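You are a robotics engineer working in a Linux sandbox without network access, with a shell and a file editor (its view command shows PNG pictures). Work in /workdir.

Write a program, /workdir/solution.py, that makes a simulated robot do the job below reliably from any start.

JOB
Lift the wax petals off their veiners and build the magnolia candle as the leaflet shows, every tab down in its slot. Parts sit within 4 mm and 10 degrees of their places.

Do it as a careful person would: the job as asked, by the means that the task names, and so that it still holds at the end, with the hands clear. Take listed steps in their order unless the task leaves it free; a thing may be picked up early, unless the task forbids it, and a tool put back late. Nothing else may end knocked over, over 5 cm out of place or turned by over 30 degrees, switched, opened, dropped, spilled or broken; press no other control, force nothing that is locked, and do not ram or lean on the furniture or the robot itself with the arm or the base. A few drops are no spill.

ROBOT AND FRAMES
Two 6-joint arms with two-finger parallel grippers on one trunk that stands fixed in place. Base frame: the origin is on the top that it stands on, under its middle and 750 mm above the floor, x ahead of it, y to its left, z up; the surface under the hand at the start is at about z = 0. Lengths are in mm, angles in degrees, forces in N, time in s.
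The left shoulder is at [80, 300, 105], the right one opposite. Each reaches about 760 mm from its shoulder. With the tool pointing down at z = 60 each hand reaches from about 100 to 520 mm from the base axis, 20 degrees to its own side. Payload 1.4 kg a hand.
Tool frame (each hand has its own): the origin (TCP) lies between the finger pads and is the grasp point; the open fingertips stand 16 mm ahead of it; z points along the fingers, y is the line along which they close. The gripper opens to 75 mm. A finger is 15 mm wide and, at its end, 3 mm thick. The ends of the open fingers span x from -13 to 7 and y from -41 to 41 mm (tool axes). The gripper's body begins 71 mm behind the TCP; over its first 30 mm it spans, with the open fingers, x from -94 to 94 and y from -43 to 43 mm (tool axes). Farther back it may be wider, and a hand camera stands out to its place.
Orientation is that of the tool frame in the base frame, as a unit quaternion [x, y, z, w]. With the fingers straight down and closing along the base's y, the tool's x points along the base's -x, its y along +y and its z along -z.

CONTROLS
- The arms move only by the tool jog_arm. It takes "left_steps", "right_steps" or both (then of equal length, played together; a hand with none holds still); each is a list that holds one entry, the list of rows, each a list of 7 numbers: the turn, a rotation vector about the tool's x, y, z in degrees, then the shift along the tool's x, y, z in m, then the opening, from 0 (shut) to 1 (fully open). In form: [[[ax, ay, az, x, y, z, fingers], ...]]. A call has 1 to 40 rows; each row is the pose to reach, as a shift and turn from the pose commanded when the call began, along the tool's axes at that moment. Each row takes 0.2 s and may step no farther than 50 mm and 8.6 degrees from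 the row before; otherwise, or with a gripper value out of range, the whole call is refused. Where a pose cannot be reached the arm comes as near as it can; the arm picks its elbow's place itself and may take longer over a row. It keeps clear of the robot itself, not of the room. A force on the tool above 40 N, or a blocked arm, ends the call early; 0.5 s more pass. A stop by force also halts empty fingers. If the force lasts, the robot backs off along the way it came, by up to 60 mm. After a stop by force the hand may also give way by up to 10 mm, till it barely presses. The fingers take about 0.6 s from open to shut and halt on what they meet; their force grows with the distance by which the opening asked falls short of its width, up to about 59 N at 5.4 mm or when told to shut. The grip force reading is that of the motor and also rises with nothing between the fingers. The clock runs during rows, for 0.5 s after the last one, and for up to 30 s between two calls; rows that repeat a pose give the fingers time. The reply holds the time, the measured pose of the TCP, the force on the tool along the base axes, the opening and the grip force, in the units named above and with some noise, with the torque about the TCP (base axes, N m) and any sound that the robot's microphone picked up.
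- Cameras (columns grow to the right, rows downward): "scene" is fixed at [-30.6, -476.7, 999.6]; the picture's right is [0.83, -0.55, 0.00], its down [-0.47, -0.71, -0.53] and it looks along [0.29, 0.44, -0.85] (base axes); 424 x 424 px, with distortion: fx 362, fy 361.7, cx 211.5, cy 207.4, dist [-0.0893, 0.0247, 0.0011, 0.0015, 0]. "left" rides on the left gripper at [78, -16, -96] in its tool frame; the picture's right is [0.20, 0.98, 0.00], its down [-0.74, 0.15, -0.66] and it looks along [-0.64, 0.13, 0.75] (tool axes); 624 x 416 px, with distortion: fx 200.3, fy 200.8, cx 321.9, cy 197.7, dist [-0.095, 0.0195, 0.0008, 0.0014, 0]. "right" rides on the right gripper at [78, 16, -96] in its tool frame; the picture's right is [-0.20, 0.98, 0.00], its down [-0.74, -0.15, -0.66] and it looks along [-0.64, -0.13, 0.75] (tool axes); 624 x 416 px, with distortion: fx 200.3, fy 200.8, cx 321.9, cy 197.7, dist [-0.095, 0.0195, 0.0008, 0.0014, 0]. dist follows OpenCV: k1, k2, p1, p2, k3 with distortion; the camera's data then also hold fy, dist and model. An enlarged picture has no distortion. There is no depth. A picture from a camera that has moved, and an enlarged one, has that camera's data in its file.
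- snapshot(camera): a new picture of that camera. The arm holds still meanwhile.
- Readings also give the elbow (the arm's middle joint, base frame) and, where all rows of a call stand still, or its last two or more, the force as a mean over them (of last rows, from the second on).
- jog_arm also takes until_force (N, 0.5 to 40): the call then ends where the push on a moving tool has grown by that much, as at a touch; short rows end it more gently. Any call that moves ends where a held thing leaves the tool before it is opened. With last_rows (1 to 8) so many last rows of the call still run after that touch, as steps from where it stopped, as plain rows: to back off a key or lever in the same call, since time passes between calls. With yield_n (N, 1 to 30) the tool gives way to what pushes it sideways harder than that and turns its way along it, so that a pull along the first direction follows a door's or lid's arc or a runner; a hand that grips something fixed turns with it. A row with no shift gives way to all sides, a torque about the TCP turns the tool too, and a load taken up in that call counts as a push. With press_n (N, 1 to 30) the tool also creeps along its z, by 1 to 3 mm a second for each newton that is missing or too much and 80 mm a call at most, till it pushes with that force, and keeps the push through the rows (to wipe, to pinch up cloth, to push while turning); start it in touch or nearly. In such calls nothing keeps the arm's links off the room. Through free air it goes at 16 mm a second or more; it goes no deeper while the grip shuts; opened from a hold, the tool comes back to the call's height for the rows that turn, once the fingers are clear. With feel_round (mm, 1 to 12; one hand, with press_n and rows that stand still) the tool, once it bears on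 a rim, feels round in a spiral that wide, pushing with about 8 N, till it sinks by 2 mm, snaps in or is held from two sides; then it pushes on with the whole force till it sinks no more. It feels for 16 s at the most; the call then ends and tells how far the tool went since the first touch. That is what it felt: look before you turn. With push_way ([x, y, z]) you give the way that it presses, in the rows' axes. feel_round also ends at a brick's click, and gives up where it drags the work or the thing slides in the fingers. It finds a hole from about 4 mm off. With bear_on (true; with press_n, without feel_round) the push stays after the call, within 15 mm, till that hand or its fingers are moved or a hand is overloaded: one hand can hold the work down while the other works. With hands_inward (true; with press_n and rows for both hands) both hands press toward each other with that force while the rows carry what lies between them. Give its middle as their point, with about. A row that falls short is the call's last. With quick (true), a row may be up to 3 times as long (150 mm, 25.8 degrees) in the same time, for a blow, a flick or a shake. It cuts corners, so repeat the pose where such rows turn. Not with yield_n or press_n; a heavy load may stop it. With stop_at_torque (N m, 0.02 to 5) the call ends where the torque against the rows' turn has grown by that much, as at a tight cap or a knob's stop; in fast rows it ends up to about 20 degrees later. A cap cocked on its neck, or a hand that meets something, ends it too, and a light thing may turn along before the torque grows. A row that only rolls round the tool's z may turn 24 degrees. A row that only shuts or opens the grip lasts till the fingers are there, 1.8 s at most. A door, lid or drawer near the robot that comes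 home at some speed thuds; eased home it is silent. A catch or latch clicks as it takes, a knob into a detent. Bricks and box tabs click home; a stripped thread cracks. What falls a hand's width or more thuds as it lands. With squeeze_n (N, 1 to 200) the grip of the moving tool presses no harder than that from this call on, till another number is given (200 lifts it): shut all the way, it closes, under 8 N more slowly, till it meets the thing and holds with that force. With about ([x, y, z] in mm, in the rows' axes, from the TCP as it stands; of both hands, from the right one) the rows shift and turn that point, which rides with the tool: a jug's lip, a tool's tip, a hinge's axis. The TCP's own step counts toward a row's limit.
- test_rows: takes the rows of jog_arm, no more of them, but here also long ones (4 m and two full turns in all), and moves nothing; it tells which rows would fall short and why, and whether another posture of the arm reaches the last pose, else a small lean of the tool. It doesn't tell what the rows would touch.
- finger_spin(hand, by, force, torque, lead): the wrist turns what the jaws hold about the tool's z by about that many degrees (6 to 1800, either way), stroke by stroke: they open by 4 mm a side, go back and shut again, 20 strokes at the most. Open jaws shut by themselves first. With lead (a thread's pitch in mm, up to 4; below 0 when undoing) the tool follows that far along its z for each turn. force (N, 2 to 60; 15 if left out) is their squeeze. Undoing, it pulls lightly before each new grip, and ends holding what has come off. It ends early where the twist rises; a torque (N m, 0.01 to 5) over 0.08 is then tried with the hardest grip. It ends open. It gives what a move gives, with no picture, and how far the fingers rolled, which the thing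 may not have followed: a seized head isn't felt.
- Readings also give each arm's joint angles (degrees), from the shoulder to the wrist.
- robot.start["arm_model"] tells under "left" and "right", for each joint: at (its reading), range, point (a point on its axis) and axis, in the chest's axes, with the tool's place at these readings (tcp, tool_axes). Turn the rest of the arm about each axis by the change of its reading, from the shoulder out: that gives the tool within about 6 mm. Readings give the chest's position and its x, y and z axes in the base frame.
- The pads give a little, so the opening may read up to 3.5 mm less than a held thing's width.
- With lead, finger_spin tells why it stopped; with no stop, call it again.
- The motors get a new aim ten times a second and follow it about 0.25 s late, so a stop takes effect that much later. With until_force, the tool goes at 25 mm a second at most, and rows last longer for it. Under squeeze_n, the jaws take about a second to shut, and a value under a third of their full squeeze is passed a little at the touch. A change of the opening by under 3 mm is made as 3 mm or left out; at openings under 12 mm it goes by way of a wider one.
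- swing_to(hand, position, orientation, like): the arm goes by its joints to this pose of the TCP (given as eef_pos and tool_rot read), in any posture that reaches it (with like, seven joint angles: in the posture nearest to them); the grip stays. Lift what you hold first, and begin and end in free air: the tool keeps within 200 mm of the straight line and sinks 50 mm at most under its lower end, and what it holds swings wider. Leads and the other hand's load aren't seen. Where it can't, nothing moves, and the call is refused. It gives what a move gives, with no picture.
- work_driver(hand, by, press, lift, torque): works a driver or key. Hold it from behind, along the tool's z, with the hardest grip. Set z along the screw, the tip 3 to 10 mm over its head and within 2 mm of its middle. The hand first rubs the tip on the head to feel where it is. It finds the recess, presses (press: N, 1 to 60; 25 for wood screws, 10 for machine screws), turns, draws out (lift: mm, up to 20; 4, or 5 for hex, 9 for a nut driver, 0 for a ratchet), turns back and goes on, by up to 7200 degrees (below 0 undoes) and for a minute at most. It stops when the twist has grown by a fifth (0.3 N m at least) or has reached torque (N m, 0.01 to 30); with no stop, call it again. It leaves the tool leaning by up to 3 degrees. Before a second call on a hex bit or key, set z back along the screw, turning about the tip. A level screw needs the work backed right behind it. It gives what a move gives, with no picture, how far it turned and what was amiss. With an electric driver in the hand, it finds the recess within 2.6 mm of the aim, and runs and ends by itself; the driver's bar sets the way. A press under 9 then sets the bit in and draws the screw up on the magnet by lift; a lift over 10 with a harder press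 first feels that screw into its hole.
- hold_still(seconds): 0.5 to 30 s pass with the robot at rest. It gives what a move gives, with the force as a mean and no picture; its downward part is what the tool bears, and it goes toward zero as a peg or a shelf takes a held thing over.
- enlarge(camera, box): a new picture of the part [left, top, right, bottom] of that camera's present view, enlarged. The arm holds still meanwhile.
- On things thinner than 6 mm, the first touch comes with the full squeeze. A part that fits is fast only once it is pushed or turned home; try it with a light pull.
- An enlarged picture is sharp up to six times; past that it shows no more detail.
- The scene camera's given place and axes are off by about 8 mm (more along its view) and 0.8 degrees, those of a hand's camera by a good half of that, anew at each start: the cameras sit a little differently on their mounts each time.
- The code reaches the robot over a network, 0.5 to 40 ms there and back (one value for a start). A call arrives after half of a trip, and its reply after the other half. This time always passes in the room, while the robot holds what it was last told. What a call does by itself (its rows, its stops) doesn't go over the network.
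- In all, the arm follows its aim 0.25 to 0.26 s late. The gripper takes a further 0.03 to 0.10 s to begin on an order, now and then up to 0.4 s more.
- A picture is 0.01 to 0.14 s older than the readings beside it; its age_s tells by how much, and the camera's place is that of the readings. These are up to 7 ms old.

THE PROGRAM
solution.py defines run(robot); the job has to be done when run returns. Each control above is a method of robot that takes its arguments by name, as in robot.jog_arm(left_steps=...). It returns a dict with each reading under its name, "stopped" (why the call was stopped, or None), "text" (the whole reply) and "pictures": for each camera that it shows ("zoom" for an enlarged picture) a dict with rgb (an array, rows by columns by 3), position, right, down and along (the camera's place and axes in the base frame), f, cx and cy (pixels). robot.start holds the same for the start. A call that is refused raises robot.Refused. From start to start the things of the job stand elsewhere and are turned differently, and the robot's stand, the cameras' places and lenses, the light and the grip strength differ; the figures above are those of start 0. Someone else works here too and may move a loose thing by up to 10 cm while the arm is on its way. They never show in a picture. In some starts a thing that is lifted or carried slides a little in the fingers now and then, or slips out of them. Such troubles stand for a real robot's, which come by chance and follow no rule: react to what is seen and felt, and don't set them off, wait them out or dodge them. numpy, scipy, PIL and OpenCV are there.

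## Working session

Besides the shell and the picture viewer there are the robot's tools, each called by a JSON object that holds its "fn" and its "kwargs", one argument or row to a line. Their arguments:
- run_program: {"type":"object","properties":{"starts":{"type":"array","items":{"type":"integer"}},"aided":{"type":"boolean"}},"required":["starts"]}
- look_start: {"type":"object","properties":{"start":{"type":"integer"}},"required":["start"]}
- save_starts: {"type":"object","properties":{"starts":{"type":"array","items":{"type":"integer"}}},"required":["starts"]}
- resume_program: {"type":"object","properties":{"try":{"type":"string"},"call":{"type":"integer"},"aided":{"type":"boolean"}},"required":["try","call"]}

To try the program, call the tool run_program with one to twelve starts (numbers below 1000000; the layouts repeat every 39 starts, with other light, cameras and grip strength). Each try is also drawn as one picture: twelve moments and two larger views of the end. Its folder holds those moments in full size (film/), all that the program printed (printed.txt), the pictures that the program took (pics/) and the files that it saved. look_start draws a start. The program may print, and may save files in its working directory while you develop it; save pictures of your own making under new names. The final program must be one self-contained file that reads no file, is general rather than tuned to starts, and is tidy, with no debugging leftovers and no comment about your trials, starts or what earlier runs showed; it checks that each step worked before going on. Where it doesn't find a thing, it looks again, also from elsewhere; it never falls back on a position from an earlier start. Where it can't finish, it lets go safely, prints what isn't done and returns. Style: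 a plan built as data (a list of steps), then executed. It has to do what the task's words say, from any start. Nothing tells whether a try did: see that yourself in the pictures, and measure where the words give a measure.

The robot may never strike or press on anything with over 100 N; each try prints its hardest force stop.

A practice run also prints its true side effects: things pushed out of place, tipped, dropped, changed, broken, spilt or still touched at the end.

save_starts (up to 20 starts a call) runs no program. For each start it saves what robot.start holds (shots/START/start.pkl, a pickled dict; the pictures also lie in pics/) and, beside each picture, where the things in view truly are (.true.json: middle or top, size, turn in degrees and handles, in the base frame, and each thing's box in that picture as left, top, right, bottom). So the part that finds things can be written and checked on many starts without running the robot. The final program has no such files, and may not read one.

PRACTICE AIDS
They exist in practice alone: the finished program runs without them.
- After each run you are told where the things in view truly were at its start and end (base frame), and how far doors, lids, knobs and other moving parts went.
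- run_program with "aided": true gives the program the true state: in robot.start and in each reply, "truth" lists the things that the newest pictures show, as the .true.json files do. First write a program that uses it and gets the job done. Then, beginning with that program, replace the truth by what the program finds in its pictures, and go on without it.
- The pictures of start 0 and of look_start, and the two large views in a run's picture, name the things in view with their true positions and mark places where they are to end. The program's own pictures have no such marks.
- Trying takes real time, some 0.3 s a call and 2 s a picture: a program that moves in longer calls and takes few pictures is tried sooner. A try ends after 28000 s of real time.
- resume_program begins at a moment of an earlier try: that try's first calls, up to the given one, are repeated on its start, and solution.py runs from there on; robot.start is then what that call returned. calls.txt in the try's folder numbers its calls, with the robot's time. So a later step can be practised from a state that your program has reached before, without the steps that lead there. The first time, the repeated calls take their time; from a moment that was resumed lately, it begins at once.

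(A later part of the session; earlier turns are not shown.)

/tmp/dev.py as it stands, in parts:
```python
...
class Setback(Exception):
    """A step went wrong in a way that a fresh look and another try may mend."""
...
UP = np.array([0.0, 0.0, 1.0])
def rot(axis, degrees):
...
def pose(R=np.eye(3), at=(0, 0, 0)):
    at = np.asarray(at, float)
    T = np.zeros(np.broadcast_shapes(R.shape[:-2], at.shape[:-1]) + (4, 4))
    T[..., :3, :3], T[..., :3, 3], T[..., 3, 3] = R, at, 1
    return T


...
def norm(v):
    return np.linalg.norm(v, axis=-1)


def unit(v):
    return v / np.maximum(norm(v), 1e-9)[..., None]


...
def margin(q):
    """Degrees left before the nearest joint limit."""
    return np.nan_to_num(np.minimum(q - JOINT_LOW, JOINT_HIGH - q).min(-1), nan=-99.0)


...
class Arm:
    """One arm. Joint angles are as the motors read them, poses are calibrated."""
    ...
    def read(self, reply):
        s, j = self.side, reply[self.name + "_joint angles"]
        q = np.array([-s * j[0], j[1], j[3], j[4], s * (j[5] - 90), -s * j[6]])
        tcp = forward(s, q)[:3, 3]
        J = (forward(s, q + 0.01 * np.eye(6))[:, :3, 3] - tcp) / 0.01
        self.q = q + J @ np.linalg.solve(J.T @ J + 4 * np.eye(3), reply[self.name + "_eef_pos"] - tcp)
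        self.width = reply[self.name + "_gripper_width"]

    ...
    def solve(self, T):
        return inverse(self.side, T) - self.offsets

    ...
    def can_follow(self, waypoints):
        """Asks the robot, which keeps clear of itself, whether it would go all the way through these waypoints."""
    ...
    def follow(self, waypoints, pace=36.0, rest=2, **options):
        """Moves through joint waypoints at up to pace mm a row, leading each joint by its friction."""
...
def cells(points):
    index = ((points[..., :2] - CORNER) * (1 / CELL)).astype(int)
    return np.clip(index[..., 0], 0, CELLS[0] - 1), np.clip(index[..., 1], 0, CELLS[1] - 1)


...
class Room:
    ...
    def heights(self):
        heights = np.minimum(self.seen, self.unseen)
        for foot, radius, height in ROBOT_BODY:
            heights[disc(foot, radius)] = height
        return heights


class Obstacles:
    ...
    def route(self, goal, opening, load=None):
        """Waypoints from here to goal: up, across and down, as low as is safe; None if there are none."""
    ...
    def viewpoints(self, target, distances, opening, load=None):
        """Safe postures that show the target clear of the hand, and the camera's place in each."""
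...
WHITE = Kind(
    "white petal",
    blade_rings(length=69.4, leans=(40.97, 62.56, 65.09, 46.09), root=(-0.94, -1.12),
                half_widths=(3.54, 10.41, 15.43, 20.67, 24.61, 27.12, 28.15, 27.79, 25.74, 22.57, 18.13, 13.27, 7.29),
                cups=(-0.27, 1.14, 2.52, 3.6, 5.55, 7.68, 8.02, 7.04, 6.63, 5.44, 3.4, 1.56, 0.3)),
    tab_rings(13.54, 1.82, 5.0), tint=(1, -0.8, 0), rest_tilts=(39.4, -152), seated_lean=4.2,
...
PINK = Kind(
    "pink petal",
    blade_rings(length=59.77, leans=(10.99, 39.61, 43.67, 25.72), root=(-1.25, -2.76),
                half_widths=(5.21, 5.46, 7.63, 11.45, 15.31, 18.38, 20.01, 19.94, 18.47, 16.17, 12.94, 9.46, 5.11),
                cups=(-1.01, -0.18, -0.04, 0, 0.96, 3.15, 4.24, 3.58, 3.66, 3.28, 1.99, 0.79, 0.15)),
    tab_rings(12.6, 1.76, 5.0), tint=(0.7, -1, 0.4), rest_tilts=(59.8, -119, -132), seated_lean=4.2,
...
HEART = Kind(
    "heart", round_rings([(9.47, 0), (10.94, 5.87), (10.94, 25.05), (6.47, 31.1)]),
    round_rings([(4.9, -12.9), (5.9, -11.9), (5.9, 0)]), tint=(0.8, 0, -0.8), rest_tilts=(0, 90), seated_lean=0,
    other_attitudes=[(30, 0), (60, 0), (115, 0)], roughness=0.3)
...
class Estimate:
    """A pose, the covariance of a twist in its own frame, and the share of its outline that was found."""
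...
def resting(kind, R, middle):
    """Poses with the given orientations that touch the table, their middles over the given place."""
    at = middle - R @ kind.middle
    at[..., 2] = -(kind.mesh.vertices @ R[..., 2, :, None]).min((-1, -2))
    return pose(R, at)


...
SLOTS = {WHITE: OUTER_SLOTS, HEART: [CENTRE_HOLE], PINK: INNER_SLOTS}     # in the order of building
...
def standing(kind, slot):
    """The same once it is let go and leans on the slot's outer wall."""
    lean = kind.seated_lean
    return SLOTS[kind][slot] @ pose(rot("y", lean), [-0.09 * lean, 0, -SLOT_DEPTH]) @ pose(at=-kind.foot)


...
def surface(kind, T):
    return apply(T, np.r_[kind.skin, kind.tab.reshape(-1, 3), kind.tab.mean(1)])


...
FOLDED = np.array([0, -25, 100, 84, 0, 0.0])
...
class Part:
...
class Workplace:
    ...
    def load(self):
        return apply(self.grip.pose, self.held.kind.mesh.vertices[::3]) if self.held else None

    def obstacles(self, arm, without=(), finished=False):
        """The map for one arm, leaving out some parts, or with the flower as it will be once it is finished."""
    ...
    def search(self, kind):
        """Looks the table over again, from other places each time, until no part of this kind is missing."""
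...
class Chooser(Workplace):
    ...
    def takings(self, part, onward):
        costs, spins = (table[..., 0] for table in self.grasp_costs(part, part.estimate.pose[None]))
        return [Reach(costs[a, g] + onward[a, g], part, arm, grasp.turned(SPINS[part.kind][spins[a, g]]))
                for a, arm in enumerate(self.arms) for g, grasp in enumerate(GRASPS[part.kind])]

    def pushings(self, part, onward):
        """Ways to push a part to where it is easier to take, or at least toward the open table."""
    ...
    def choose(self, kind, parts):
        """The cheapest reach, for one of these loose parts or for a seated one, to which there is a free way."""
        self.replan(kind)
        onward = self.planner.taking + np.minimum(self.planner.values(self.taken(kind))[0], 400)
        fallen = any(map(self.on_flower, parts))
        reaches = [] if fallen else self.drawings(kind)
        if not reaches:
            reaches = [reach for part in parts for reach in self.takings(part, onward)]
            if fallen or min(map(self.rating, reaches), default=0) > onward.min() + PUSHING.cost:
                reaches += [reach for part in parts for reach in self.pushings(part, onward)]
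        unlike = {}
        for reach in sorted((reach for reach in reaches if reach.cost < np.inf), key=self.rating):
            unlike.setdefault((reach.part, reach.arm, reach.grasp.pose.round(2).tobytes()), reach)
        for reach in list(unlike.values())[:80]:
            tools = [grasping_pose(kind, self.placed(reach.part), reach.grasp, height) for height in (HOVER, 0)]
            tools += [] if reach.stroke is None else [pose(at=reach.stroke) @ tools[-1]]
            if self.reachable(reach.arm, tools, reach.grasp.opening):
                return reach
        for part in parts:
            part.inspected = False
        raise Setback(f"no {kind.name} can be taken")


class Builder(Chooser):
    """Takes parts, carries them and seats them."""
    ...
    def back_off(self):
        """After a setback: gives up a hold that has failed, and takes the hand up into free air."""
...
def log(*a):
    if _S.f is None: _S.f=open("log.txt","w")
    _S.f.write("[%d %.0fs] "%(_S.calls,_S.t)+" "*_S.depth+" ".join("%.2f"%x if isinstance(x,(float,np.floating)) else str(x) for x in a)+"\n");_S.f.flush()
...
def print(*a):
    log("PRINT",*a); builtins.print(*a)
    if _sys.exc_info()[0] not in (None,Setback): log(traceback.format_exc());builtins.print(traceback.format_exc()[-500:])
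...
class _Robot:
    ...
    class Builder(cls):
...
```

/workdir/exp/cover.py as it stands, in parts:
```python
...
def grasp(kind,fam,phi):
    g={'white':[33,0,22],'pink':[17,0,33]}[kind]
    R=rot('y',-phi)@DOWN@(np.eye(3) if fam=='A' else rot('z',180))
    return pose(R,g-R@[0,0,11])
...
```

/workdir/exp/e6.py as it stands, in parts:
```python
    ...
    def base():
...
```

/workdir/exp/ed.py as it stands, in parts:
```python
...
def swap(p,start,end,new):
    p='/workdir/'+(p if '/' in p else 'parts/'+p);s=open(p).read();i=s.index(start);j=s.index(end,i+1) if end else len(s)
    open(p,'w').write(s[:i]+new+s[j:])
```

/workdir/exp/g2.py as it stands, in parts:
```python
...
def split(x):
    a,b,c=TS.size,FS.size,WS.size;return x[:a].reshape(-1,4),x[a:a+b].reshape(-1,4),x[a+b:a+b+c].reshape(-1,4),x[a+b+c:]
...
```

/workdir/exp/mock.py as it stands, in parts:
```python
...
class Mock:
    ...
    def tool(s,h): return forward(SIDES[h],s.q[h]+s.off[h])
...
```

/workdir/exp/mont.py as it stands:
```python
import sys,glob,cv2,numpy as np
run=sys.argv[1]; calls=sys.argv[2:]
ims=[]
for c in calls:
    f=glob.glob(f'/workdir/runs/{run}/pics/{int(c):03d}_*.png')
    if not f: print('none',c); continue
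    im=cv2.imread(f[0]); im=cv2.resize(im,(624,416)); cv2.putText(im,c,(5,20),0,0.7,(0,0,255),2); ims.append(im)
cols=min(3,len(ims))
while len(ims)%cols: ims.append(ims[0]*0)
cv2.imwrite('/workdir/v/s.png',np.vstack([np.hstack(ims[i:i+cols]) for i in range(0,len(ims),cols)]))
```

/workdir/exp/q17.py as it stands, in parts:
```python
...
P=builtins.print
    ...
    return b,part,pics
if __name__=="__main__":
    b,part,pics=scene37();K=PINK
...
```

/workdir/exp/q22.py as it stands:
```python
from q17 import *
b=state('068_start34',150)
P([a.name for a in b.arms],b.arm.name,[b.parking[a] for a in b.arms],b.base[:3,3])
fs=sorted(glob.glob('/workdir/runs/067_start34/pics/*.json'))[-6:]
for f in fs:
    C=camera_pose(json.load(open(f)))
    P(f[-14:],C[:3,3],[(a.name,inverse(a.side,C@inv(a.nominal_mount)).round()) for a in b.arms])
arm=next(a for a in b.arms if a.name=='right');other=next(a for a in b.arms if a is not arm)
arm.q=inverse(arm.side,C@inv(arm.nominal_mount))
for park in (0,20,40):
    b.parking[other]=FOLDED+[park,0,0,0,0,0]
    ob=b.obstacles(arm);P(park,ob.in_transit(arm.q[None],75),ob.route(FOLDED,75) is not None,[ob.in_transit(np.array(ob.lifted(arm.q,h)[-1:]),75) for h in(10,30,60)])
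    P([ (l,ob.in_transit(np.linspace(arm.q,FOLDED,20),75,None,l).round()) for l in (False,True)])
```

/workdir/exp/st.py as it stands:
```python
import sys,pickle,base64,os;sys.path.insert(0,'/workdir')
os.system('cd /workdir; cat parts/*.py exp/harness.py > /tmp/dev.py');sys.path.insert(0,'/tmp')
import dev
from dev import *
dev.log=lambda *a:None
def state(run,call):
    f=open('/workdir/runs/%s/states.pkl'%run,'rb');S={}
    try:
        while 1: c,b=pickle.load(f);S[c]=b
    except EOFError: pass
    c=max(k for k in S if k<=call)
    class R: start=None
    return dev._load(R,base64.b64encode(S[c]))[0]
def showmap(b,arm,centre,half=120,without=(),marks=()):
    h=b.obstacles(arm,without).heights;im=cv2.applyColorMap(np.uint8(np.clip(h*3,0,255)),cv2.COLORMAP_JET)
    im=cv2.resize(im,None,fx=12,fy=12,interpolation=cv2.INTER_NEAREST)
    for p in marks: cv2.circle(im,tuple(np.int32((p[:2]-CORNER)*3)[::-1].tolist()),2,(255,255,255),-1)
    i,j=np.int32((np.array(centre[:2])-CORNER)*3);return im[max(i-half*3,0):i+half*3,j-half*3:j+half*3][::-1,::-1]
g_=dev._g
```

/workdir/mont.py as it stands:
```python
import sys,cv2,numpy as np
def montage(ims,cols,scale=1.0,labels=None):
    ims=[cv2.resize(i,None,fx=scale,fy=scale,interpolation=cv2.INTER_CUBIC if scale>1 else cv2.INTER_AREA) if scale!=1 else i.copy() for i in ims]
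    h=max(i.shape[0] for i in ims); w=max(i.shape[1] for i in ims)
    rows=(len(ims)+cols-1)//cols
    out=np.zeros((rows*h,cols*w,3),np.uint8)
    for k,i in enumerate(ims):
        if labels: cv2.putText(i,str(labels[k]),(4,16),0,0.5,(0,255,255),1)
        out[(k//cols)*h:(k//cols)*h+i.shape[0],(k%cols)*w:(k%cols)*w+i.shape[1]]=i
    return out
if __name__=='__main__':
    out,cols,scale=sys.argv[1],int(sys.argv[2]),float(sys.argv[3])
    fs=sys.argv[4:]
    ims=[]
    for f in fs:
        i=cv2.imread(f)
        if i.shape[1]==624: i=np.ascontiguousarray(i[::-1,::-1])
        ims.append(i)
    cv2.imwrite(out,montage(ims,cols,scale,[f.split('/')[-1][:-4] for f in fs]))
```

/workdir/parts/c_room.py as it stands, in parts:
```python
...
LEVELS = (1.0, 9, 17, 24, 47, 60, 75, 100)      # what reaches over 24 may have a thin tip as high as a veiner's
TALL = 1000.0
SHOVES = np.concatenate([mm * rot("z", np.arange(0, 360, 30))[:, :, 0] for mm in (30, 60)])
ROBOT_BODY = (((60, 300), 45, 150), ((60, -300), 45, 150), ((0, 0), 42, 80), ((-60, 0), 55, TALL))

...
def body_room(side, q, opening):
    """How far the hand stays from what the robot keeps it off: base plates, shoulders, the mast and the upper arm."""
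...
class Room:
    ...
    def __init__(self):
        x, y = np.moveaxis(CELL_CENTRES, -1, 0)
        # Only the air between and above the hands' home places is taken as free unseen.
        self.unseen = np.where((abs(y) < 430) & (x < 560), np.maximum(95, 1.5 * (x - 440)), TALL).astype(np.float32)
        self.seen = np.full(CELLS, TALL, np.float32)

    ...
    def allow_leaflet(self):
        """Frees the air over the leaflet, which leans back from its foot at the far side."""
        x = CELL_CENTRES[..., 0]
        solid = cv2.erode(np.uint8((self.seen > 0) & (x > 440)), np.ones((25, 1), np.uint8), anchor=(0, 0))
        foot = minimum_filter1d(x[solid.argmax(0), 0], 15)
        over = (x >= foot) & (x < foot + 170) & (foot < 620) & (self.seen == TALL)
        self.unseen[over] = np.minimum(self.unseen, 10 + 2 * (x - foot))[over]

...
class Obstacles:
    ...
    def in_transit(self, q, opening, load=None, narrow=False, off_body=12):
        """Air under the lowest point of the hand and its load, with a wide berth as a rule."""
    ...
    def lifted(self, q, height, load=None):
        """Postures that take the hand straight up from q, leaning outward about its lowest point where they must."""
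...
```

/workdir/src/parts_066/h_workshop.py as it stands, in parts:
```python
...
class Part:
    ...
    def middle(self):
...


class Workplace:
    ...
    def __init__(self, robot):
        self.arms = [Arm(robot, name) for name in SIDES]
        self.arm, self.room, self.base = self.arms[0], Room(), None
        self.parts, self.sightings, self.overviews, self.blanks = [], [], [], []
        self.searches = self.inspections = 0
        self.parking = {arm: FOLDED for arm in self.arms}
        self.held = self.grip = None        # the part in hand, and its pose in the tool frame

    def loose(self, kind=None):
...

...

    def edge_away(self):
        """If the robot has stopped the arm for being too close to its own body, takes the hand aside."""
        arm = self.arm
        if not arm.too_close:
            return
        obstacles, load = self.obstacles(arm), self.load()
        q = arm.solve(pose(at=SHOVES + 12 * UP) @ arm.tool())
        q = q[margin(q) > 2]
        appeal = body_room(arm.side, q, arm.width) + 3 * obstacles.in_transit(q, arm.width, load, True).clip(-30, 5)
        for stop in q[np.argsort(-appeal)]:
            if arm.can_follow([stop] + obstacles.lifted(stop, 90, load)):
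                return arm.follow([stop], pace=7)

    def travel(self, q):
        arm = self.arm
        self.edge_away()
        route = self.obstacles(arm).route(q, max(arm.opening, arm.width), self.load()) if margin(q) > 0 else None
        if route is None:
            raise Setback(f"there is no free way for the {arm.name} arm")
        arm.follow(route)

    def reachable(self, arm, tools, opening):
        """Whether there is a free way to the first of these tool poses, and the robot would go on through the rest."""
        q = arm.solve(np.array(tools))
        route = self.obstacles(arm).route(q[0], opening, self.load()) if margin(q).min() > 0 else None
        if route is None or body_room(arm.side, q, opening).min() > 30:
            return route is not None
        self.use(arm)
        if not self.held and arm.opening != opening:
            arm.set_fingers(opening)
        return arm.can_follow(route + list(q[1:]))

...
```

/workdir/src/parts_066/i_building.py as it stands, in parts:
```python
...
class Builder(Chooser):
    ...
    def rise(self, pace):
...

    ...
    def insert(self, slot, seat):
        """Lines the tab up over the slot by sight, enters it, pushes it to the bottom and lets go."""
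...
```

```bash
cd /workdir/exp; cat >> q22.py <<'E'
rng=np.random.default_rng(0);q0=arm.q
P(arm.offsets,arm.mount_error)
for park in (0,20,40):
    b.parking[other]=FOLDED+[park,0,0,0,0,0];ob=b.obstacles(arm)
    for goal in (0,-20,-40):
        r=[]
        for k in range(12):
            arm.q=q0+rng.normal(0,1.5,6)*(k>0);r.append(int(ob.route(FOLDED+[goal,0,0,0,0,0],75) is not None))
        P(park,goal,r)
for n in (173,175,178,181):
    P(n,json.load(open(glob.glob('/workdir/runs/067_start34/pics/%d_*.json'%n)[0])))
E
python3 q22.py | tail -14; python3 mont.py 067_start34 173 175 178 181; ls ../runs/067_start34/film
```

```text
[-2.4   0.81 -0.11  2.79  2.13 -2.07] [ 0.01  0.    0.01 -2.04 -2.52 -3.96]
0 0 [1, 1, 1, 1, 1, 1, 1, 1, 1, 1, 1, 1]
0 -20 [1, 1, 1, 1, 1, 1, 1, 1, 1, 1, 1, 1]
0 -40 [0, 1, 0, 1, 1, 0, 1, 1, 0, 1, 0, 0]
20 0 [1, 1, 1, 1, 1, 1, 1, 1, 1, 1, 1, 1]
20 -20 [1, 1, 1, 1, 1, 1, 1, 1, 1, 1, 1, 1]
20 -40 [1, 1, 1, 1, 1, 1, 1, 1, 1, 1, 1, 1]
40 0 [1, 1, 1, 1, 1, 1, 1, 1, 1, 1, 1, 1]
40 -20 [1, 1, 1, 1, 1, 1, 1, 1, 1, 1, 1, 1]
40 -40 [1, 1, 1, 1, 1, 1, 1, 1, 1, 1, 1, 1]
173 {'position': [220.7, 129.4, 300.1], 'right': [0.6307, 0.6707, 0.3906], 'down': [0.5807, -0.7417, 0.3359], 'along': [0.5149, 0.015, -0.8572], 'f': 623.0, 'cx': 583.1, 'cy': 471.9, 'age_s': 0.094}
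175 {'position': [84.7, 118.8, 296.2], 'right': [0.4051, 0.8324, 0.3781], 'down': [0.7766, -0.5315, 0.3383], 'along': [0.4825, 0.1566, -0.8618], 'f': 614.2, 'cx': 575.8, 'cy': 465.0, 'age_s': 0.101}
178 {'position': [447.8, 120.8, 187.3], 'right': [-0.3961, -0.818, -0.4173], 'down': [-0.9084, 0.2827, 0.3081], 'along': [-0.1341, 0.5011, -0.8549], 'f': 362.1, 'cx': 153.9, 'cy': 371.8, 'age_s': 0.095}
181 {'position': [423.5, 173.8, 250.7], 'right': [-0.1651, -0.7636, -0.6243], 'down': [-0.9385, -0.0729, 0.3374], 'along': [-0.3031, 0.6416, -0.7046], 'f': 601.9, 'cx': 330.2, 'cy': 582.2, 'age_s': 0.112}
00_0s.png
01_23s.png
02_44s.png
03_62s.png
04_84s.png
05_101s.png
06_131s.png
07_163s.png
08_197s.png
09_237s.png
10_280s.png
11_317s.png
```

```bash
cd /workdir; python3 - <<'E'
import sys
sys.path.insert(0,'/workdir/exp'); from ed import *
swap('h_workshop.py','    def edge_away(self):','    def reachable(self','''    def edge_away(self):
        """Takes the hand a little aside, into freer air and rather toward its own shoulder."""
        arm = self.arm
        obstacles, load, tools = self.obstacles(arm), self.load(), pose(at=SHOVES + 12 * UP) @ arm.tool()
        q = arm.solve(tools)
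        q, tools = q[margin(q) > 2], tools[margin(q) > 2]
        appeal = body_room(arm.side, q, arm.width) - norm(tools[:, :2, 3] - [60, 300 * arm.side]) / 100
        for narrow, weight in ((True, 3), (False, 0.3)):
            appeal += weight * obstacles.in_transit(q, arm.width, load, narrow).clip(-30, 5)
        for stop in q[np.argsort(-appeal)]:
            if arm.can_follow([stop] + obstacles.lifted(stop, 90, load)):
                return arm.follow([stop], pace=7)

    def travel(self, q):
        arm = self.arm
        if arm.too_close:
            self.edge_away()
        route = self.obstacles(arm).route(q, max(arm.opening, arm.width), self.load()) if margin(q) > 0 else None
        self.boxed_in = route is None
        if route is None:
            raise Setback(f"there is no free way for the {arm.name} arm")
        arm.follow(route)

''')
sub('h_workshop.py','''        self.parking = {arm: FOLDED for arm in self.arms}
''','''        self.parking, self.boxed_in = {arm: FOLDED for arm in self.arms}, False
''')
sub('i_building.py','''        self.edge_away()
        self.rise(pace=10)
''','''        if any(part.middle[0] > FAR_SIDE for part in self.loose()):
            self.room.allow_leaflet()
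        if arm.too_close:
            self.edge_away()
        if arm.tool()[2, 3] < 150:
            self.rise(pace=10)
        if self.boxed_in:
            self.edge_away()
''')
sub('c_room.py','(self.seen > 0) & (x > 440)','(self.seen > 0) & (x > FAR_SIDE)','np.maximum(95, 1.5 * (x - 440)), TALL).astype(np.float32)','np.maximum(95, 1.5 * (x - FAR_SIDE)), TALL)','self.unseen = np.where((abs(y) < 430) & (x < 560), np.maximum(95, 1.5 * (x - FAR_SIDE)), TALL)','self.unseen = np.float32(np.where((abs(y) < 430) & (x < 560), np.maximum(95, 1.5 * (x - FAR_SIDE)), TALL))','TALL = 1000.0\n','TALL = 1000.0\nFAR_SIDE = 440.0\n')
E
nproc; cat exp/mock.py | head -80
```

```text
2
import pickle,json,glob,os,sys,time,numpy as np,cv2
from scipy.spatial.transform import Rotation
sys.path.insert(0,'/workdir')
import lib as L
from lib import *
COL={'white petal':(191,170,163),'pink petal':(179,125,136),'heart':(152,120,46)}
class Mock:
    class Refused(Exception): pass
    def __init__(s,n,trouble=''):
        r=s.r=np.random.default_rng(n);s.trouble=trouble;s.start=pickle.load(open('/workdir/shots/%d/start.pkl'%(n%20),'rb'))
        A={h:Arm(s,h) for h in SIDES};s.q={h:a.q for h,a in A.items()};s.cmd=dict(s.q);s.A=A
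        s.off={h:r.normal(0,1.5,6) for h in A};s.mount={h:a.nominal_mount@from_twist(r.normal(0,1,6)*np.r_[[.005]*3,2,2,4]) for h,a in A.items()}
        s.t=0;s.w={h:75. for h in A};s.calls=0;s.pics=0;s.cpu=0;s.held=None;s.lens={h:dict(s.start['pictures'][h]) for h in A}
        B=np.array([r.choice([285,335]),r.choice([-155,-55,45,145,245]),0]);s.base=pose(at=B);s.parts=[];s.boxes=[];used=[]
        def spot(lo,hi):
            while 1:
                p=np.array([r.uniform(170,B[0]+130),B[1]+r.uniform(lo,hi),0])
                if norm(p-B)>115 and abs(p[1])<520 and all(norm(p-u)>85 for u in used) and norm(p[:2]-[60,300*np.sign(p[1])])>150: used.append(p);return p
        for k,lo,hi in [(WHITE,-100,440)]*5+[(PINK,-440,100)]*5+[(HEART,-400,-100)]:
            s.parts.append([k,resting(k,rot('z',r.uniform(0,360))@rot('y',k.rest_tilts['o' in trouble and r.random()<.4]),spot(lo,hi))])
        for i in range(4): s.boxes.append(pose(at=spot(-440,440)))
        s.box=Mesh([box_rings([(-25,25,-18,18,0),(-25,25,-18,18,25)])])
        for h in A: s.start['pictures'][h]=s.render(h,s.lens[h])
    def tool(s,h): return forward(SIDES[h],s.q[h]+s.off[h])
    def render(s,h,lens):
        t0=time.process_time();s.pics+=1
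        P=Picture(s.A[h],dict(lens,rgb=np.zeros((416,624,3),np.uint8)));view=inv(s.tool(h)@s.mount[h]);im=np.zeros((832,1248,3),np.uint8)+np.uint8([85,100,85])
        def poly(X,c):
            l=apply(view,X)
            if l[:,2].min()>10: cv2.fillPoly(im,[np.round((P.pixels(l)*2+.5)*16).astype(np.int32)],c,8,4)
        circ=lambda r,z:apply(s.base,rot('z',np.arange(0,360,5))[:,:,0]*r+z*UP)
        for z in np.arange(0,14.1,2): poly(circ(62-.9*(z==14),z),(50,62,52))
        for z in np.arange(14,28.1,2): poly(circ(40.12-.5*(z==28),z),(110,125,84))
        mouth=np.array([[1,1,0],[1,-1,0],[-1,-1,0],[-1,1,0]])*SLOT_HALF_SIZE-CHAMFER*UP
        for S in OUTER_SLOTS: poly(apply(s.base@S,mouth),(25,30,20))
        for z in np.arange(28,36.1,2): poly(circ(24,z),(110,125,84))
        for S in INNER_SLOTS: poly(apply(s.base@S,mouth),(25,30,20))
        poly(circ(6.3,36),(25,30,20))
        tris=[]
        for mesh,T,c in [(k.crown if norm(T[:3,3]-s.base[:3,3]-30*UP)<36 and T[2,3]<37 else k.mesh,T,COL[k.name]) for k,T in s.parts]+[(s.box,T,(125,120,112)) for T in s.boxes]+[(finger_mesh(s.w[h]),s.tool(h),(45,45,45))]:
            f=mesh.facing(inv(view@T)[:3,3]);l=apply(view@T,mesh.vertices)[mesh.faces[f]];sh=.85+.15*(unit(mesh.normals[f])@T[2,:3])
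            uv=P.pixels(l);ok=(l[...,2].min(1)>10)&(uv.max(1)>0).all(1)&(uv.min(1)<P.size).all(1)
            tris+=list(zip(l[ok,:,2].mean(1),np.round((uv[ok]*2+.5)*16).astype(np.int32),(sh[ok,None]*c).tolist()))
        for d,u,c in sorted(tris,key=lambda e:-e[0]): cv2.fillConvexPoly(im,u,c,8,4)
        im=cv2.GaussianBlur(cv2.resize(im,(624,416),interpolation=cv2.INTER_AREA),(0,0),.7);s.cpu+=time.process_time()-t0
        return dict(lens,rgb=im)
    def reply(s,stopped=None,**k):
        r=dict(stopped=stopped,text='',time_s=s.t,**k);s.calls+=1;s.t+=.5
        for h,q in s.q.items():
            d=SIDES[h];r[h+'_joint angles']=[-d*q[0],q[1],0,q[2],q[3],90+d*q[4],-d*q[5]];r[h+'_eef_pos']=forward(d,q)[:3,3];r[h+'_gripper_width']=s.w[h];r[h+'_wrist_force']=np.zeros(3)
        return r
    def swing_to(s,hand,**k): s.cmd[hand]=s.q[hand];return s.reply()
    def hold_still(s,seconds): s.t+=seconds;return s.reply()
    def release(s,why):
        h,p,G=s.held;s.held=None;k,T=p
        for i in range(len(SLOTS[k])):
            S=s.base@seat_of(k,i)
            if norm(apply(T,k.foot)-apply(S,k.foot))<5: print('  mock: seated',k.name,i,np.round(apply(T,k.foot)-apply(S,k.foot),2));p[1]=s.base@standing(k,i);return
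        print('  mock:',why,k.name,'from %.1f'%apply(T,k.mesh.vertices)[:,2].min());m=apply(T,k.middle)
        if norm(m[:2]-s.base[:2,3])<115: m[:2]=s.base[:2,3]+unit(m[:2]-s.base[:2,3])*115
        t=np.degrees(np.arctan2(-T[2,0],T[2,2]));yaw=np.degrees(np.arctan2(-T[0,1],T[1,1]));over=not(-35<t<125)
        if k is HEART: over=T[2,2]<.95;yaw=np.degrees(np.arctan2(T[1,2],T[0,2]))
        print('       tilt %.0f'%t);p[1]=resting(k,rot('z',yaw)@rot('y',k.rest_tilts[int(over)]),m)
    def jog_arm(s,**k):
        for h in s.q:
            if h+'_steps' in k:
                d=SIDES[h];T=forward(d,s.cmd[h]);rows=np.array(k[h+'_steps'][0]);s.t+=.2*len(rows)
                P=T@from_twist(np.c_[np.radians(rows[:,:3]),rows[:,3:6]*1000]);A=np.r_[[T],P];tw=to_twist(inv(A[:-1])@A[1:])
                assert norm(tw[:,3:]).max()<50 and np.degrees(norm(tw[:,:3])).max()<8.6
                Q=inverse(d,P);assert margin(Q).min()>-1.5,Q[margin(Q).argmin()];noise=s.r.normal(0,.08,6)
                for q,o in zip(Q,rows[:,6]*75):
                    b=abs(s.A[h].band(q,np.ones(6))+noise);s.q[h]=np.clip(s.q[h],q-b,q+b);s.cmd[h]=q;T=s.tool(h)
                    if s.held and s.held[0]==h:
                        s.held[1][1]=T@s.held[2]
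                        if o>0: s.release('released')
                        elif 's' in s.trouble and s.r.random()<.003: s.release('SLIP');s.w[h]=0;return s.reply('left the tool')
                        else: continue
                    s.w[h]=o
                    if o==0:
                        for p in s.parts:
```

```bash
cd /workdir/exp; cat > q23.py <<'E'
from st import *
import time
P=builtins.print
rng=np.random.default_rng(int(sys.argv[1]));res=[]
Arm.can_follow=lambda s,w:True
def follow(s,w,pace=0,**k):
    if len(w): s.q=w[-1]+rng.normal(0,.2,6)
Arm.follow=follow
t0=time.time()
for run in sys.argv[2:]:
  for call in (150,700):
    b=state(run,call);b.boxed_in=False
    for trial in range(14):
        arm=b.arm=b.arms[rng.integers(2)];other,=(a for a in b.arms if a is not arm)
        b.parking[other]=FOLDED+[other.side*rng.choice([0,20,40]),0,0,0,0,0];ob=b.obstacles(arm)
        target=np.array([rng.uniform(100,540),rng.uniform(-500,500),10])
        q,_=ob.viewpoints(target,(170,220,290),75)
        if not len(q): continue
        q=q[rng.integers(len(q),size=300)]+rng.normal(0,2,(300,6));q=q[margin(q)>0]
        q=q[ob.in_transit(q,75,None,True)<0]
        goal=FOLDED+[arm.side*40,0,0,0,0,0]
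        if ob.in_transit(goal[None],75)<30: goal=FOLDED
        for s in q[:3]:
            arm.q=s;arm.width=75;n=0
            while ob.route(goal,75) is None and n<6:
                b.boxed_in=True;b.back_off();n+=1
            res.append(n)
            if n>2: P(run,call,arm.name,n,s.round(),arm.q.round(),arm.tool()[:3,3].round(),b.parking[other][0])
P(np.bincount(res),time.time()-t0)
E
export OMP_NUM_THREADS=1; python3 q23.py 1 068_start34 066_start66 066_start67 064_start49 & sleep 2; python3 q23.py 2 068_start37 066_start65 065_start57 064_start52; wait
```

```text
[302   3] 31.261570692062378
[293   6   1] 31.52612066268921
```

```bash
cd /workdir/exp; cat > q24.py <<'E'
from st import *
import time
P=lambda *a:builtins.print(*a,flush=True)
rng=np.random.default_rng(int(sys.argv[1]));N=int(sys.argv[2])
Arm.can_follow=lambda s,w:True
Arm.set_fingers=lambda s,o,**k:setattr(s,'opening',o)
def use(s,arm): s.arm=arm
Builder.use=use
replan=Builder.replan
def prepared(run,kn,seed):
    K={'w':WHITE,'p':PINK,'h':HEART}[kn]
    b=state(run,5000);b.boxed_in=False;b.failures=[];b.parts=[];r=np.random.default_rng(seed)
    for k in SLOTS:
        slots=list(r.permutation(len(SLOTS[k])))[k is K:]
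        b.parts+=[Part(k,Estimate(standing(k,int(s)),np.eye(6),1),int(s)) for s in slots]
        if k is K: break
    for a in b.arms: a.q=b.parking[a];a.opening=a.width=75
    replan(b,K);Builder.replan=lambda s,k:None
    return b,K
def chain_(b,K,T):
    part=Part(K,Estimate(T,np.eye(6),1),inspected=True);b.parts.append(part);unseen=b.room.unseen.copy();b.failures=[];out=[];allowed=False
    try:
        while len(out)<6:
            try: r=b.choose(K,[part])
            except Setback:
                if not allowed and part.middle[0]>FAR_SIDE: allowed=True;b.room.allow_leaflet();out.append('L');continue
                return out+['DEAD']
            if r.stroke is None: return out+['take %.0f'%r.cost]
            b.failures.append((part.middle,r.arm,part.estimate.pose@r.grasp.pose))
            out.append('push %.0f'%r.cost);part.pushed+=1
            part.estimate.pose=pose(at=r.stroke-10*unit(r.stroke))@part.estimate.pose
        return out+['LONG']
    finally: b.parts.remove(part);b.room.unseen=unseen
if __name__=="__main__":
  for spec in sys.argv[3:]:
    run,kn=spec.split(':');b,K=prepared(run,kn,0);h=b.obstacles(b.arms[0]).heights;h2=b.obstacles(b.arms[1]).heights;h=np.minimum(h,h2);n=0
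    while n<N:
        m=np.r_[b.base[:2,3]+rng.normal(0,[110,170]),0];tilt=K.rest_tilts[rng.integers(2)];yaw=rng.uniform(0,360)
        T=resting(K,rot('z',yaw)@rot('y',tilt),m);pts=surface(K,T)
        if m[0]<40 or (h[cells(pts)]>0).any(): continue
        n+=1;t=time.time();res=chain_(b,K,T)
        P(spec,"base",b.base[:2,3].round(),"at %.0f %.0f yaw %.0f tilt %.0f"%(m[0],m[1],yaw,tilt),res,"%.0fs"%(time.time()-t))
E
export OMP_NUM_THREADS=1; (python3 q24.py 1 25 068_start37:p 066_start66:p 066_start67:w 064_start49:h 064_start46:p 064_start47:w 064_start48:p 064_start50:h > /tmp/mc1.txt 2>&1 &) ; (python3 q24.py 2 25 068_start34:p 066_start65:w 065_start57:p 064_start52:p 065_start55:h 065_start56:w 065_start58:p 065_start59:p > /tmp/mc2.txt 2>&1 &); sleep 420; wc -l /tmp/mc?.txt; cat /tmp/mc?.txt | grep -v "\['take [0-9]'\]" | cut -c1-170
```

```text
    7 /tmp/mc1.txt
  200 /tmp/mc2.txt
  207 total
Traceback (most recent call last):
  File "/workdir/exp/q24.py", line 1, in <module>
    from st import *
  File "/workdir/exp/st.py", line 19, in <module>
    g_=dev._g
       ^^^^^^
AttributeError: module 'dev' has no attribute '_g'
068_start34:p base [334.  40.] at 420 389 yaw 250 tilt -119 ['push 10', 'take 7'] 3s
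068_start34:p base [334.  40.] at 468 55 yaw 351 tilt 60 ['push 26', 'push 26', 'push 20', 'take 4'] 5s
068_start34:p base [334.  40.] at 237 340 yaw 15 tilt -119 ['push 16', 'take 8'] 4s
068_start34:p base [334.  40.] at 491 -74 yaw 132 tilt -119 ['take 13'] 2s
068_start34:p base [334.  40.] at 229 100 yaw 286 tilt -119 ['push 11', 'take 8'] 5s
068_start34:p base [334.  40.] at 317 -125 yaw 221 tilt -119 ['push 12', 'take 9'] 3s
068_start34:p base [334.  40.] at 439 153 yaw 343 tilt -119 ['push 13', 'take 8'] 3s
068_start34:p base [334.  40.] at 213 -111 yaw 284 tilt -119 ['take 10'] 2s
068_start34:p base [334.  40.] at 502 166 yaw 97 tilt 60 ['push 19', 'push 24', 'push 26', 'push 28', 'push 27', 'push 29', 'LONG'] 9s
066_start65:w base [349. 240.] at 451 96 yaw 102 tilt -152 ['take 10'] 2s
066_start65:w base [349. 240.] at 491 262 yaw 321 tilt 39 ['push 25', 'take 7'] 4s
066_start65:w base [349. 240.] at 432 379 yaw 177 tilt 39 ['push 5', 'take 1'] 2s
066_start65:w base [349. 240.] at 476 230 yaw 67 tilt 39 ['push 18', 'take 5'] 4s
065_start57:p base [344. -72.] at 483 66 yaw 119 tilt -119 ['push 14', 'take 9'] 3s
065_start57:p base [344. -72.] at 266 -146 yaw 61 tilt -119 ['push 19', 'take 9'] 4s
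065_start57:p base [344. -72.] at 381 54 yaw 290 tilt -119 ['push 11', 'take 8'] 3s
064_start52:p base [338. 142.] at 486 402 yaw 330 tilt -119 ['push 12', 'take 7'] 3s
064_start52:p base [338. 142.] at 627 -50 yaw 242 tilt 60 ['push 31', 'push 31', 'L', 'DEAD'] 6s
064_start52:p base [338. 142.] at 383 -103 yaw 325 tilt -119 ['push 11', 'take 8'] 3s
064_start52:p base [338. 142.] at 222 244 yaw 336 tilt 60 ['push 11', 'take 6'] 5s
064_start52:p base [338. 142.] at 477 80 yaw 205 tilt 60 ['push 7', 'take 3'] 2s
064_start52:p base [338. 142.] at 360 294 yaw 93 tilt -119 ['push 11', 'take 8'] 3s
064_start52:p base [338. 142.] at 339 268 yaw 299 tilt -119 ['take 11'] 2s
064_start52:p base [338. 142.] at 357 242 yaw 316 tilt -119 ['push 23', 'push 25', 'DEAD'] 4s
064_start52:p base [338. 142.] at 297 31 yaw 115 tilt -119 ['push 11', 'take 7'] 3s
064_start52:p base [338. 142.] at 369 260 yaw 48 tilt -119 ['push 12', 'take 7'] 3s
064_start52:p base [338. 142.] at 354 16 yaw 163 tilt -119 ['push 10', 'take 7'] 3s
065_start55:h base [348. 137.] at 466 85 yaw 109 tilt 90 ['L', 'push 12', 'take 8'] 2s
065_start55:h base [348. 137.] at 481 102 yaw 318 tilt 90 ['L', 'push 14', 'take 9'] 2s
065_start55:h base [348. 137.] at 499 -10 yaw 140 tilt 90 ['take 10'] 1s
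065_start55:h base [348. 137.] at 274 190 yaw 55 tilt 90 ['DEAD'] 1s
065_start55:h base [348. 137.] at 467 252 yaw 355 tilt 90 ['push 22', 'push 34', 'L', 'push 38', 'DEAD'] 3s
065_start55:h base [348. 137.] at 451 213 yaw 342 tilt 90 ['push 26', 'L', 'push 13', 'take 8'] 2s
065_start56:w base [333.  40.] at 473 11 yaw 181 tilt -152 ['push 13', 'take 9'] 3s
065_start56:w base [333.  40.] at 328 -147 yaw 309 tilt -152 ['take 10'] 2s
065_start56:w base [333.  40.] at 480 141 yaw 59 tilt 39 ['push 15', 'take 10'] 4s
065_start56:w base [333.  40.] at 371 162 yaw 221 tilt 39 ['push 5', 'take 1'] 2s
065_start56:w base [333.  40.] at 395 171 yaw 18 tilt 39 ['push 8', 'take 4'] 2s
065_start58:p base [338. -62.] at 312 -191 yaw 67 tilt 60 ['push 8', 'take 6'] 3s
065_start58:p base [338. -62.] at 493 -143 yaw 350 tilt 60 ['push 25', 'push 25', 'push 17', 'take 5'] 6s
065_start58:p base [338. -62.] at 476 -126 yaw 58 tilt 60 ['push 12', 'take 11'] 3s
065_start58:p base [338. -62.] at 351 -189 yaw 168 tilt 60 ['push 6', 'take 3'] 2s
065_start58:p base [338. -62.] at 164 274 yaw 153 tilt -119 ['push 13', 'take 9'] 4s
065_start58:p base [338. -62.] at 266 -185 yaw 344 tilt -119 ['push 11', 'take 8'] 4s
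065_start58:p base [338. -62.] at 397 52 yaw 337 tilt -119 ['push 11', 'take 8'] 3s
065_start58:p base [338. -62.] at 160 -309 yaw 239 tilt 60 ['push 7', 'take 3'] 3s
065_start58:p base [338. -62.] at 197 -249 yaw 38 tilt -119 ['push 11', 'take 8'] 4s
065_start58:p base [338. -62.] at 447 -67 yaw 188 tilt 60 ['push 24', 'push 29', 'push 24', 'push 26', 'push 30', 'push 28', 'LONG'] 9s
065_start59:p base [332. -47.] at 428 -118 yaw 91 tilt -119 ['push 19', 'push 26', 'push 34', 'push 29', 'push 31', 'push 36', 'LONG'] 8s
065_start59:p base [332. -47.] at 238 -347 yaw 103 tilt 60 ['push 6', 'take 3'] 3s
065_start59:p base [332. -47.] at 463 -131 yaw 259 tilt 60 ['push 15', 'take 5'] 3s
065_start59:p base [332. -47.] at 354 109 yaw 11 tilt 60 ['push 6', 'push 8', 'take 4'] 5s
065_start59:p base [332. -47.] at 501 -32 yaw 180 tilt -119 ['push 26', 'push 26', 'push 27', 'push 15', 'take 7'] 7s
065_start59:p base [332. -47.] at 477 -1 yaw 178 tilt 60 ['push 7', 'take 3'] 2s
```

```bash
cd /workdir; python3 - <<'E'
import sys
sys.path.insert(0,'/workdir/exp'); from ed import *
sub('i_building.py','''        if any(part.middle[0] > FAR_SIDE for part in self.loose()):
            self.room.allow_leaflet()
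''','','''                reaches += [reach for part in parts for reach in self.pushings(part, onward)]
''','''                if any(part.middle[0] > FAR_SIDE for part in parts):
                    self.room.allow_leaflet()
                reaches = [way for part in parts for way in self.takings(part, onward) + self.pushings(part, onward)]
''')
sub('exp/q24.py','''                if not allowed and part.middle[0]>FAR_SIDE: allowed=True;b.room.allow_leaflet();out.append('L');continue
''','','rng.normal(0,[110,170])','rng.normal(0,[100,110])')
sub('exp/st.py',"os.system('cd /workdir; cat parts/*.py exp/harness.py > /tmp/dev.py');sys.path.insert(0,'/tmp')","os.system('cd /workdir; mkdir -p /tmp/d%d; cat parts/*.py exp/harness.py > /tmp/d%d/dev.py'%(os.getpid(),os.getpid()));sys.path.insert(0,'/tmp/d%d'%os.getpid())")
E
cd exp; export OMP_NUM_THREADS=1; python3 q24.py 1 25 068_start37:p 066_start66:p 066_start67:w 064_start49:h 064_start46:p 064_start47:w 064_start48:p 064_start50:h > /tmp/mc1.txt 2>&1 & python3 q24.py 2 25 068_start34:p 066_start65:w 065_start57:p 064_start52:p 065_start55:h 065_start56:w 065_start58:p 065_start59:p > /tmp/mc2.txt 2>&1 ; wait; wc -l /tmp/mc?.txt; cat /tmp/mc?.txt | grep  "DEAD\|LONG\|push.*push.*push\|take [0-9][0-9][0-9]" | cut -c1-170
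```

```text
  200 /tmp/mc1.txt
  200 /tmp/mc2.txt
  400 total
064_start49:h base [335. 247.] at 119 326 yaw 117 tilt 0 ['DEAD'] 1s
065_start55:h base [348. 137.] at 383 216 yaw 221 tilt 0 ['DEAD'] 1s
065_start55:h base [348. 137.] at 427 131 yaw 263 tilt 0 ['DEAD'] 1s
```

```bash
cd /workdir; python3 - <<'E'
import sys
sys.path.insert(0,'/workdir/exp'); from ed import *
sub('exp/q24.py','''        if m[0]<40 or (h[cells(pts)]>0).any(): continue
''','''        if os.environ.get('NEAR'):
            if not 63<norm(pts[:,:2]-b.base[:2,3]).min()<85 or (b.room.heights()[cells(pts)]>0).any() or tilt==0: continue
        elif m[0]<40 or (h[cells(pts)]>0).any(): continue
''','''"at %.0f %.0f yaw %.0f tilt %.0f"%(m[0],m[1],yaw,tilt)''','''"at %.0f %.0f r %.0f az %.0f yaw %.0f tilt %.0f"%(m[0],m[1],norm(m-b.base[:3,3]),np.degrees(np.arctan2(*(m-b.base[:3,3])[1::-1])),yaw,tilt)''')
E
cd exp; export OMP_NUM_THREADS=1 NEAR=1; python3 q24.py 1 15 068_start37:p 066_start66:p 066_start67:w 064_start49:h 064_start46:p 064_start47:w  > /tmp/mc1.txt 2>&1 & python3 q24.py 2 15 068_start34:p 066_start65:w 065_start57:p 064_start52:p 065_start55:h 065_start56:w  > /tmp/mc2.txt 2>&1 ; wait; wc -l /tmp/mc?.txt; cat /tmp/mc?.txt | grep  "DEAD\|LONG\|push.*push.*push\|take [0-9][0-9][0-9]" | cut -c1-170
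```

```text
   90 /tmp/mc1.txt
   90 /tmp/mc2.txt
  180 total
068_start37:p base [ 348. -140.] at 270 -168 r 83 az -160 yaw 270 tilt 60 ['DEAD'] 3s
068_start37:p base [ 348. -140.] at 415 -196 r 87 az -40 yaw 22 tilt -119 ['DEAD'] 2s
068_start37:p base [ 348. -140.] at 437 -104 r 96 az 22 yaw 289 tilt -119 ['DEAD'] 2s
068_start37:p base [ 348. -140.] at 440 -142 r 91 az -1 yaw 99 tilt 60 ['DEAD'] 2s
066_start66:p base [316. 248.] at 401 198 r 99 az -30 yaw 330 tilt -119 ['DEAD'] 2s
066_start66:p base [316. 248.] at 358 344 r 105 az 67 yaw 298 tilt -119 ['push 23', 'push 23', 'push 25', 'DEAD'] 7s
066_start66:p base [316. 248.] at 403 287 r 95 az 24 yaw 273 tilt 60 ['DEAD'] 2s
066_start66:p base [316. 248.] at 383 312 r 93 az 44 yaw 264 tilt -119 ['DEAD'] 2s
066_start66:p base [316. 248.] at 415 250 r 99 az 1 yaw 81 tilt -119 ['DEAD'] 2s
066_start66:p base [316. 248.] at 409 189 r 110 az -32 yaw 335 tilt -119 ['push 37', 'DEAD'] 4s
066_start66:p base [316. 248.] at 292 328 r 84 az 107 yaw 219 tilt -119 ['DEAD'] 2s
066_start67:w base [ 331. -154.] at 429 -188 r 104 az -19 yaw 13 tilt 39 ['DEAD'] 2s
066_start67:w base [ 331. -154.] at 431 -164 r 101 az -6 yaw 212 tilt -152 ['DEAD'] 2s
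066_start67:w base [ 331. -154.] at 299 -64 r 95 az 110 yaw 187 tilt 39 ['DEAD'] 3s
064_start49:h base [335. 247.] at 420 220 r 88 az -17 yaw 84 tilt 90 ['DEAD'] 1s
064_start49:h base [335. 247.] at 373 317 r 80 az 61 yaw 181 tilt 90 ['DEAD'] 1s
064_start49:h base [335. 247.] at 289 313 r 81 az 125 yaw 298 tilt 90 ['DEAD'] 1s
064_start49:h base [335. 247.] at 281 187 r 81 az -133 yaw 333 tilt 90 ['DEAD'] 1s
064_start49:h base [335. 247.] at 407 213 r 79 az -25 yaw 37 tilt 90 ['DEAD'] 1s
064_start49:h base [335. 247.] at 414 247 r 79 az -0 yaw 77 tilt 90 ['DEAD'] 1s
064_start49:h base [335. 247.] at 293 163 r 94 az -117 yaw 80 tilt 90 ['DEAD'] 1s
064_start49:h base [335. 247.] at 327 330 r 84 az 96 yaw 328 tilt 90 ['DEAD'] 1s
064_start49:h base [335. 247.] at 407 197 r 88 az -35 yaw 155 tilt 90 ['DEAD'] 1s
064_start49:h base [335. 247.] at 396 175 r 94 az -50 yaw 248 tilt 90 ['DEAD'] 1s
064_start49:h base [335. 247.] at 259 233 r 77 az -170 yaw 74 tilt 90 ['DEAD'] 1s
064_start49:h base [335. 247.] at 359 332 r 89 az 74 yaw 176 tilt 90 ['DEAD'] 1s
064_start49:h base [335. 247.] at 262 290 r 86 az 149 yaw 228 tilt 90 ['DEAD'] 1s
064_start46:p base [ 351. -149.] at 435 -89 r 104 az 36 yaw 304 tilt -119 ['DEAD'] 1s
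064_start47:w base [ 334. -155.] at 372 -66 r 96 az 67 yaw 204 tilt -152 ['DEAD'] 2s
068_start34:p base [334.  40.] at 347 -59 r 99 az -83 yaw 125 tilt -119 ['push 22', 'DEAD'] 4s
068_start34:p base [334.  40.] at 373 -52 r 99 az -67 yaw 146 tilt -119 ['DEAD'] 2s
068_start34:p base [334.  40.] at 281 115 r 92 az 125 yaw 249 tilt 60 ['push 27', 'push 23', 'push 13', 'take 6'] 9s
068_start34:p base [334.  40.] at 289 -28 r 81 az -124 yaw 173 tilt 60 ['DEAD'] 2s
065_start57:p base [344. -72.] at 313 10 r 87 az 110 yaw 181 tilt 60 ['DEAD'] 2s
065_start57:p base [344. -72.] at 397 2 r 91 az 54 yaw 337 tilt -119 ['push 39', 'DEAD'] 4s
065_start57:p base [344. -72.] at 430 -117 r 98 az -28 yaw 91 tilt -119 ['DEAD'] 2s
065_start57:p base [344. -72.] at 388 11 r 94 az 62 yaw 158 tilt -119 ['push 24', 'push 48', 'push 18', 'take 8'] 7s
065_start57:p base [344. -72.] at 429 -54 r 87 az 12 yaw 99 tilt -119 ['DEAD'] 2s
064_start52:p base [338. 142.] at 320 223 r 83 az 103 yaw 19 tilt 60 ['DEAD'] 2s
064_start52:p base [338. 142.] at 390 80 r 81 az -50 yaw 199 tilt -119 ['DEAD'] 2s
064_start52:p base [338. 142.] at 348 234 r 93 az 84 yaw 331 tilt -119 ['push 38', 'push 55', 'DEAD'] 4s
064_start52:p base [338. 142.] at 252 164 r 89 az 166 yaw 53 tilt 60 ['DEAD'] 2s
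065_start55:h base [348. 137.] at 259 135 r 89 az -179 yaw 255 tilt 90 ['DEAD'] 1s
065_start55:h base [348. 137.] at 334 42 r 96 az -98 yaw 345 tilt 90 ['DEAD'] 1s
065_start55:h base [348. 137.] at 419 94 r 83 az -31 yaw 67 tilt 90 ['DEAD'] 1s
065_start55:h base [348. 137.] at 326 54 r 85 az -105 yaw 23 tilt 90 ['DEAD'] 1s
065_start55:h base [348. 137.] at 415 93 r 80 az -33 yaw 28 tilt 90 ['DEAD'] 1s
065_start55:h base [348. 137.] at 417 181 r 81 az 32 yaw 233 tilt 90 ['DEAD'] 1s
065_start55:h base [348. 137.] at 410 205 r 92 az 47 yaw 57 tilt 90 ['DEAD'] 1s
065_start55:h base [348. 137.] at 305 48 r 99 az -116 yaw 80 tilt 90 ['DEAD'] 1s
065_start55:h base [348. 137.] at 437 166 r 94 az 18 yaw 323 tilt 90 ['DEAD'] 1s
065_start55:h base [348. 137.] at 433 185 r 98 az 29 yaw 100 tilt 90 ['DEAD'] 1s
065_start55:h base [348. 137.] at 319 44 r 98 az -107 yaw 4 tilt 90 ['DEAD'] 1s
065_start55:h base [348. 137.] at 259 169 r 95 az 160 yaw 46 tilt 90 ['push 38', 'DEAD'] 2s
065_start55:h base [348. 137.] at 323 230 r 96 az 105 yaw 116 tilt 90 ['DEAD'] 1s
065_start55:h base [348. 137.] at 272 106 r 82 az -158 yaw 274 tilt 90 ['DEAD'] 1s
065_start56:w base [333.  40.] at 321 137 r 97 az 97 yaw 315 tilt -152 ['push 64', 'push 58', 'DEAD'] 5s
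065_start56:w base [333.  40.] at 415 -14 r 98 az -33 yaw 285 tilt 39 ['DEAD'] 2s
065_start56:w base [333.  40.] at 404 -39 r 106 az -48 yaw 352 tilt 39 ['push 29', 'push 23', 'push 33', 'DEAD'] 7s
```

```bash
cd /workdir; cat ev.sh; python3 - <<'E'
import glob,re,numpy as np
tot=0;drops=0;runs=0
for r in sorted(glob.glob('/workdir/runs/0[4-6]*_start*')):
    try: L=open(r+'/log.txt').read().split('\n')
    except: continue
    if not any('sight_base' in l for l in L): continue
    runs+=1
    base=None
    for i,l in enumerate(L):
        m=re.search(r'sight_base -> \w+ True \[.*?\] \[\s*(\S+)\s+(\S+)\s*\]',l)
        if m: base=np.array([float(m[1]),float(m[2])])
        if 'PRINT' in l and ('left the tool' in l or 'slipped' in l):
            kind=next((re.search(r'choose -> (\w+)',x)[1] for x in L[i::-1] if 'choose ->' in x),'?')
            last=next((x.split(']')[1].split()[0] for x in L[i::-1] if re.search(r'\] +(insert|close_on|set_down|enter|see_flower)',x)),'?')
            found=next((x for x in L[i:i+60] if 'identify ->' in x and kind in x),None)
            if found:
                p=np.array(list(map(float,re.findall(r'\[([^\]]*)\]',found)[1].split())));d=p[:2]-base
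                print(r[14:],kind,last,'r %.0f az %.0f'%(np.hypot(*d),np.degrees(np.arctan2(d[1],d[0]))),found[found.find('yaw'):][:32])
            else: print(r[14:],kind,last,'-')
print(runs)
E
```

```text
#!/bin/bash
# ev.sh RUN [from]: the main events
grep -h "choose\|refind\|PRINT\|set_down\|insert\|TEXT\|BAD\|review\|MOVED" /workdir/runs/$1/log.txt | awk -v a=${2:-0} -v b=${3:-9999} '{n=substr($1,2)+0; if(n>=a&&n<=b)print}' | sed 's/ [0-9]*s\]/]/;s/  */ /g;s/stopped short: stopped in row.*held thing/held thing/;s/; the commanded pose is now.*//;s/ petal//g;s/ at \[[^]]*\]//;s/choose ->/C/;s/\([0-9]\)\.[0-9]*\([] ]\)/\1\2/g' | cut -c1-${W:-130}
044_start23 pink set_down r 192 az -166 yaw 14 tilt 60.0 roll -0.1
044_start27 pink insert r 313 az -123 yaw -116 tilt 58.7 roll -0.1
050_start42 pink insert r 125 az 124 yaw -177 tilt -119.7 roll 1.3
050_start44 pink insert r 280 az 121 yaw -101 tilt 60.5 roll 0.1
064_start51 white set_down r 218 az 138 yaw 1 tilt 39.6 roll 0.2
064_start52 pink set_down r 362 az -94 yaw -83 tilt 60.7 roll -0.5
065_start57 pink set_down r 177 az 150 yaw 176 tilt 59.9 roll -0.4
065_start59 white set_down r 481 az 89 yaw 39 tilt 39.8 roll 0.6
066_start103 pink close_on r 452 az -82 yaw 162 tilt 59.2 roll 0.2
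066_start81 white insert r 120 az 135 yaw 99 tilt 39.2 roll 0.6
068_start34 white insert r 310 az 63 yaw -175 tilt 27.7 roll -0.2
50
```

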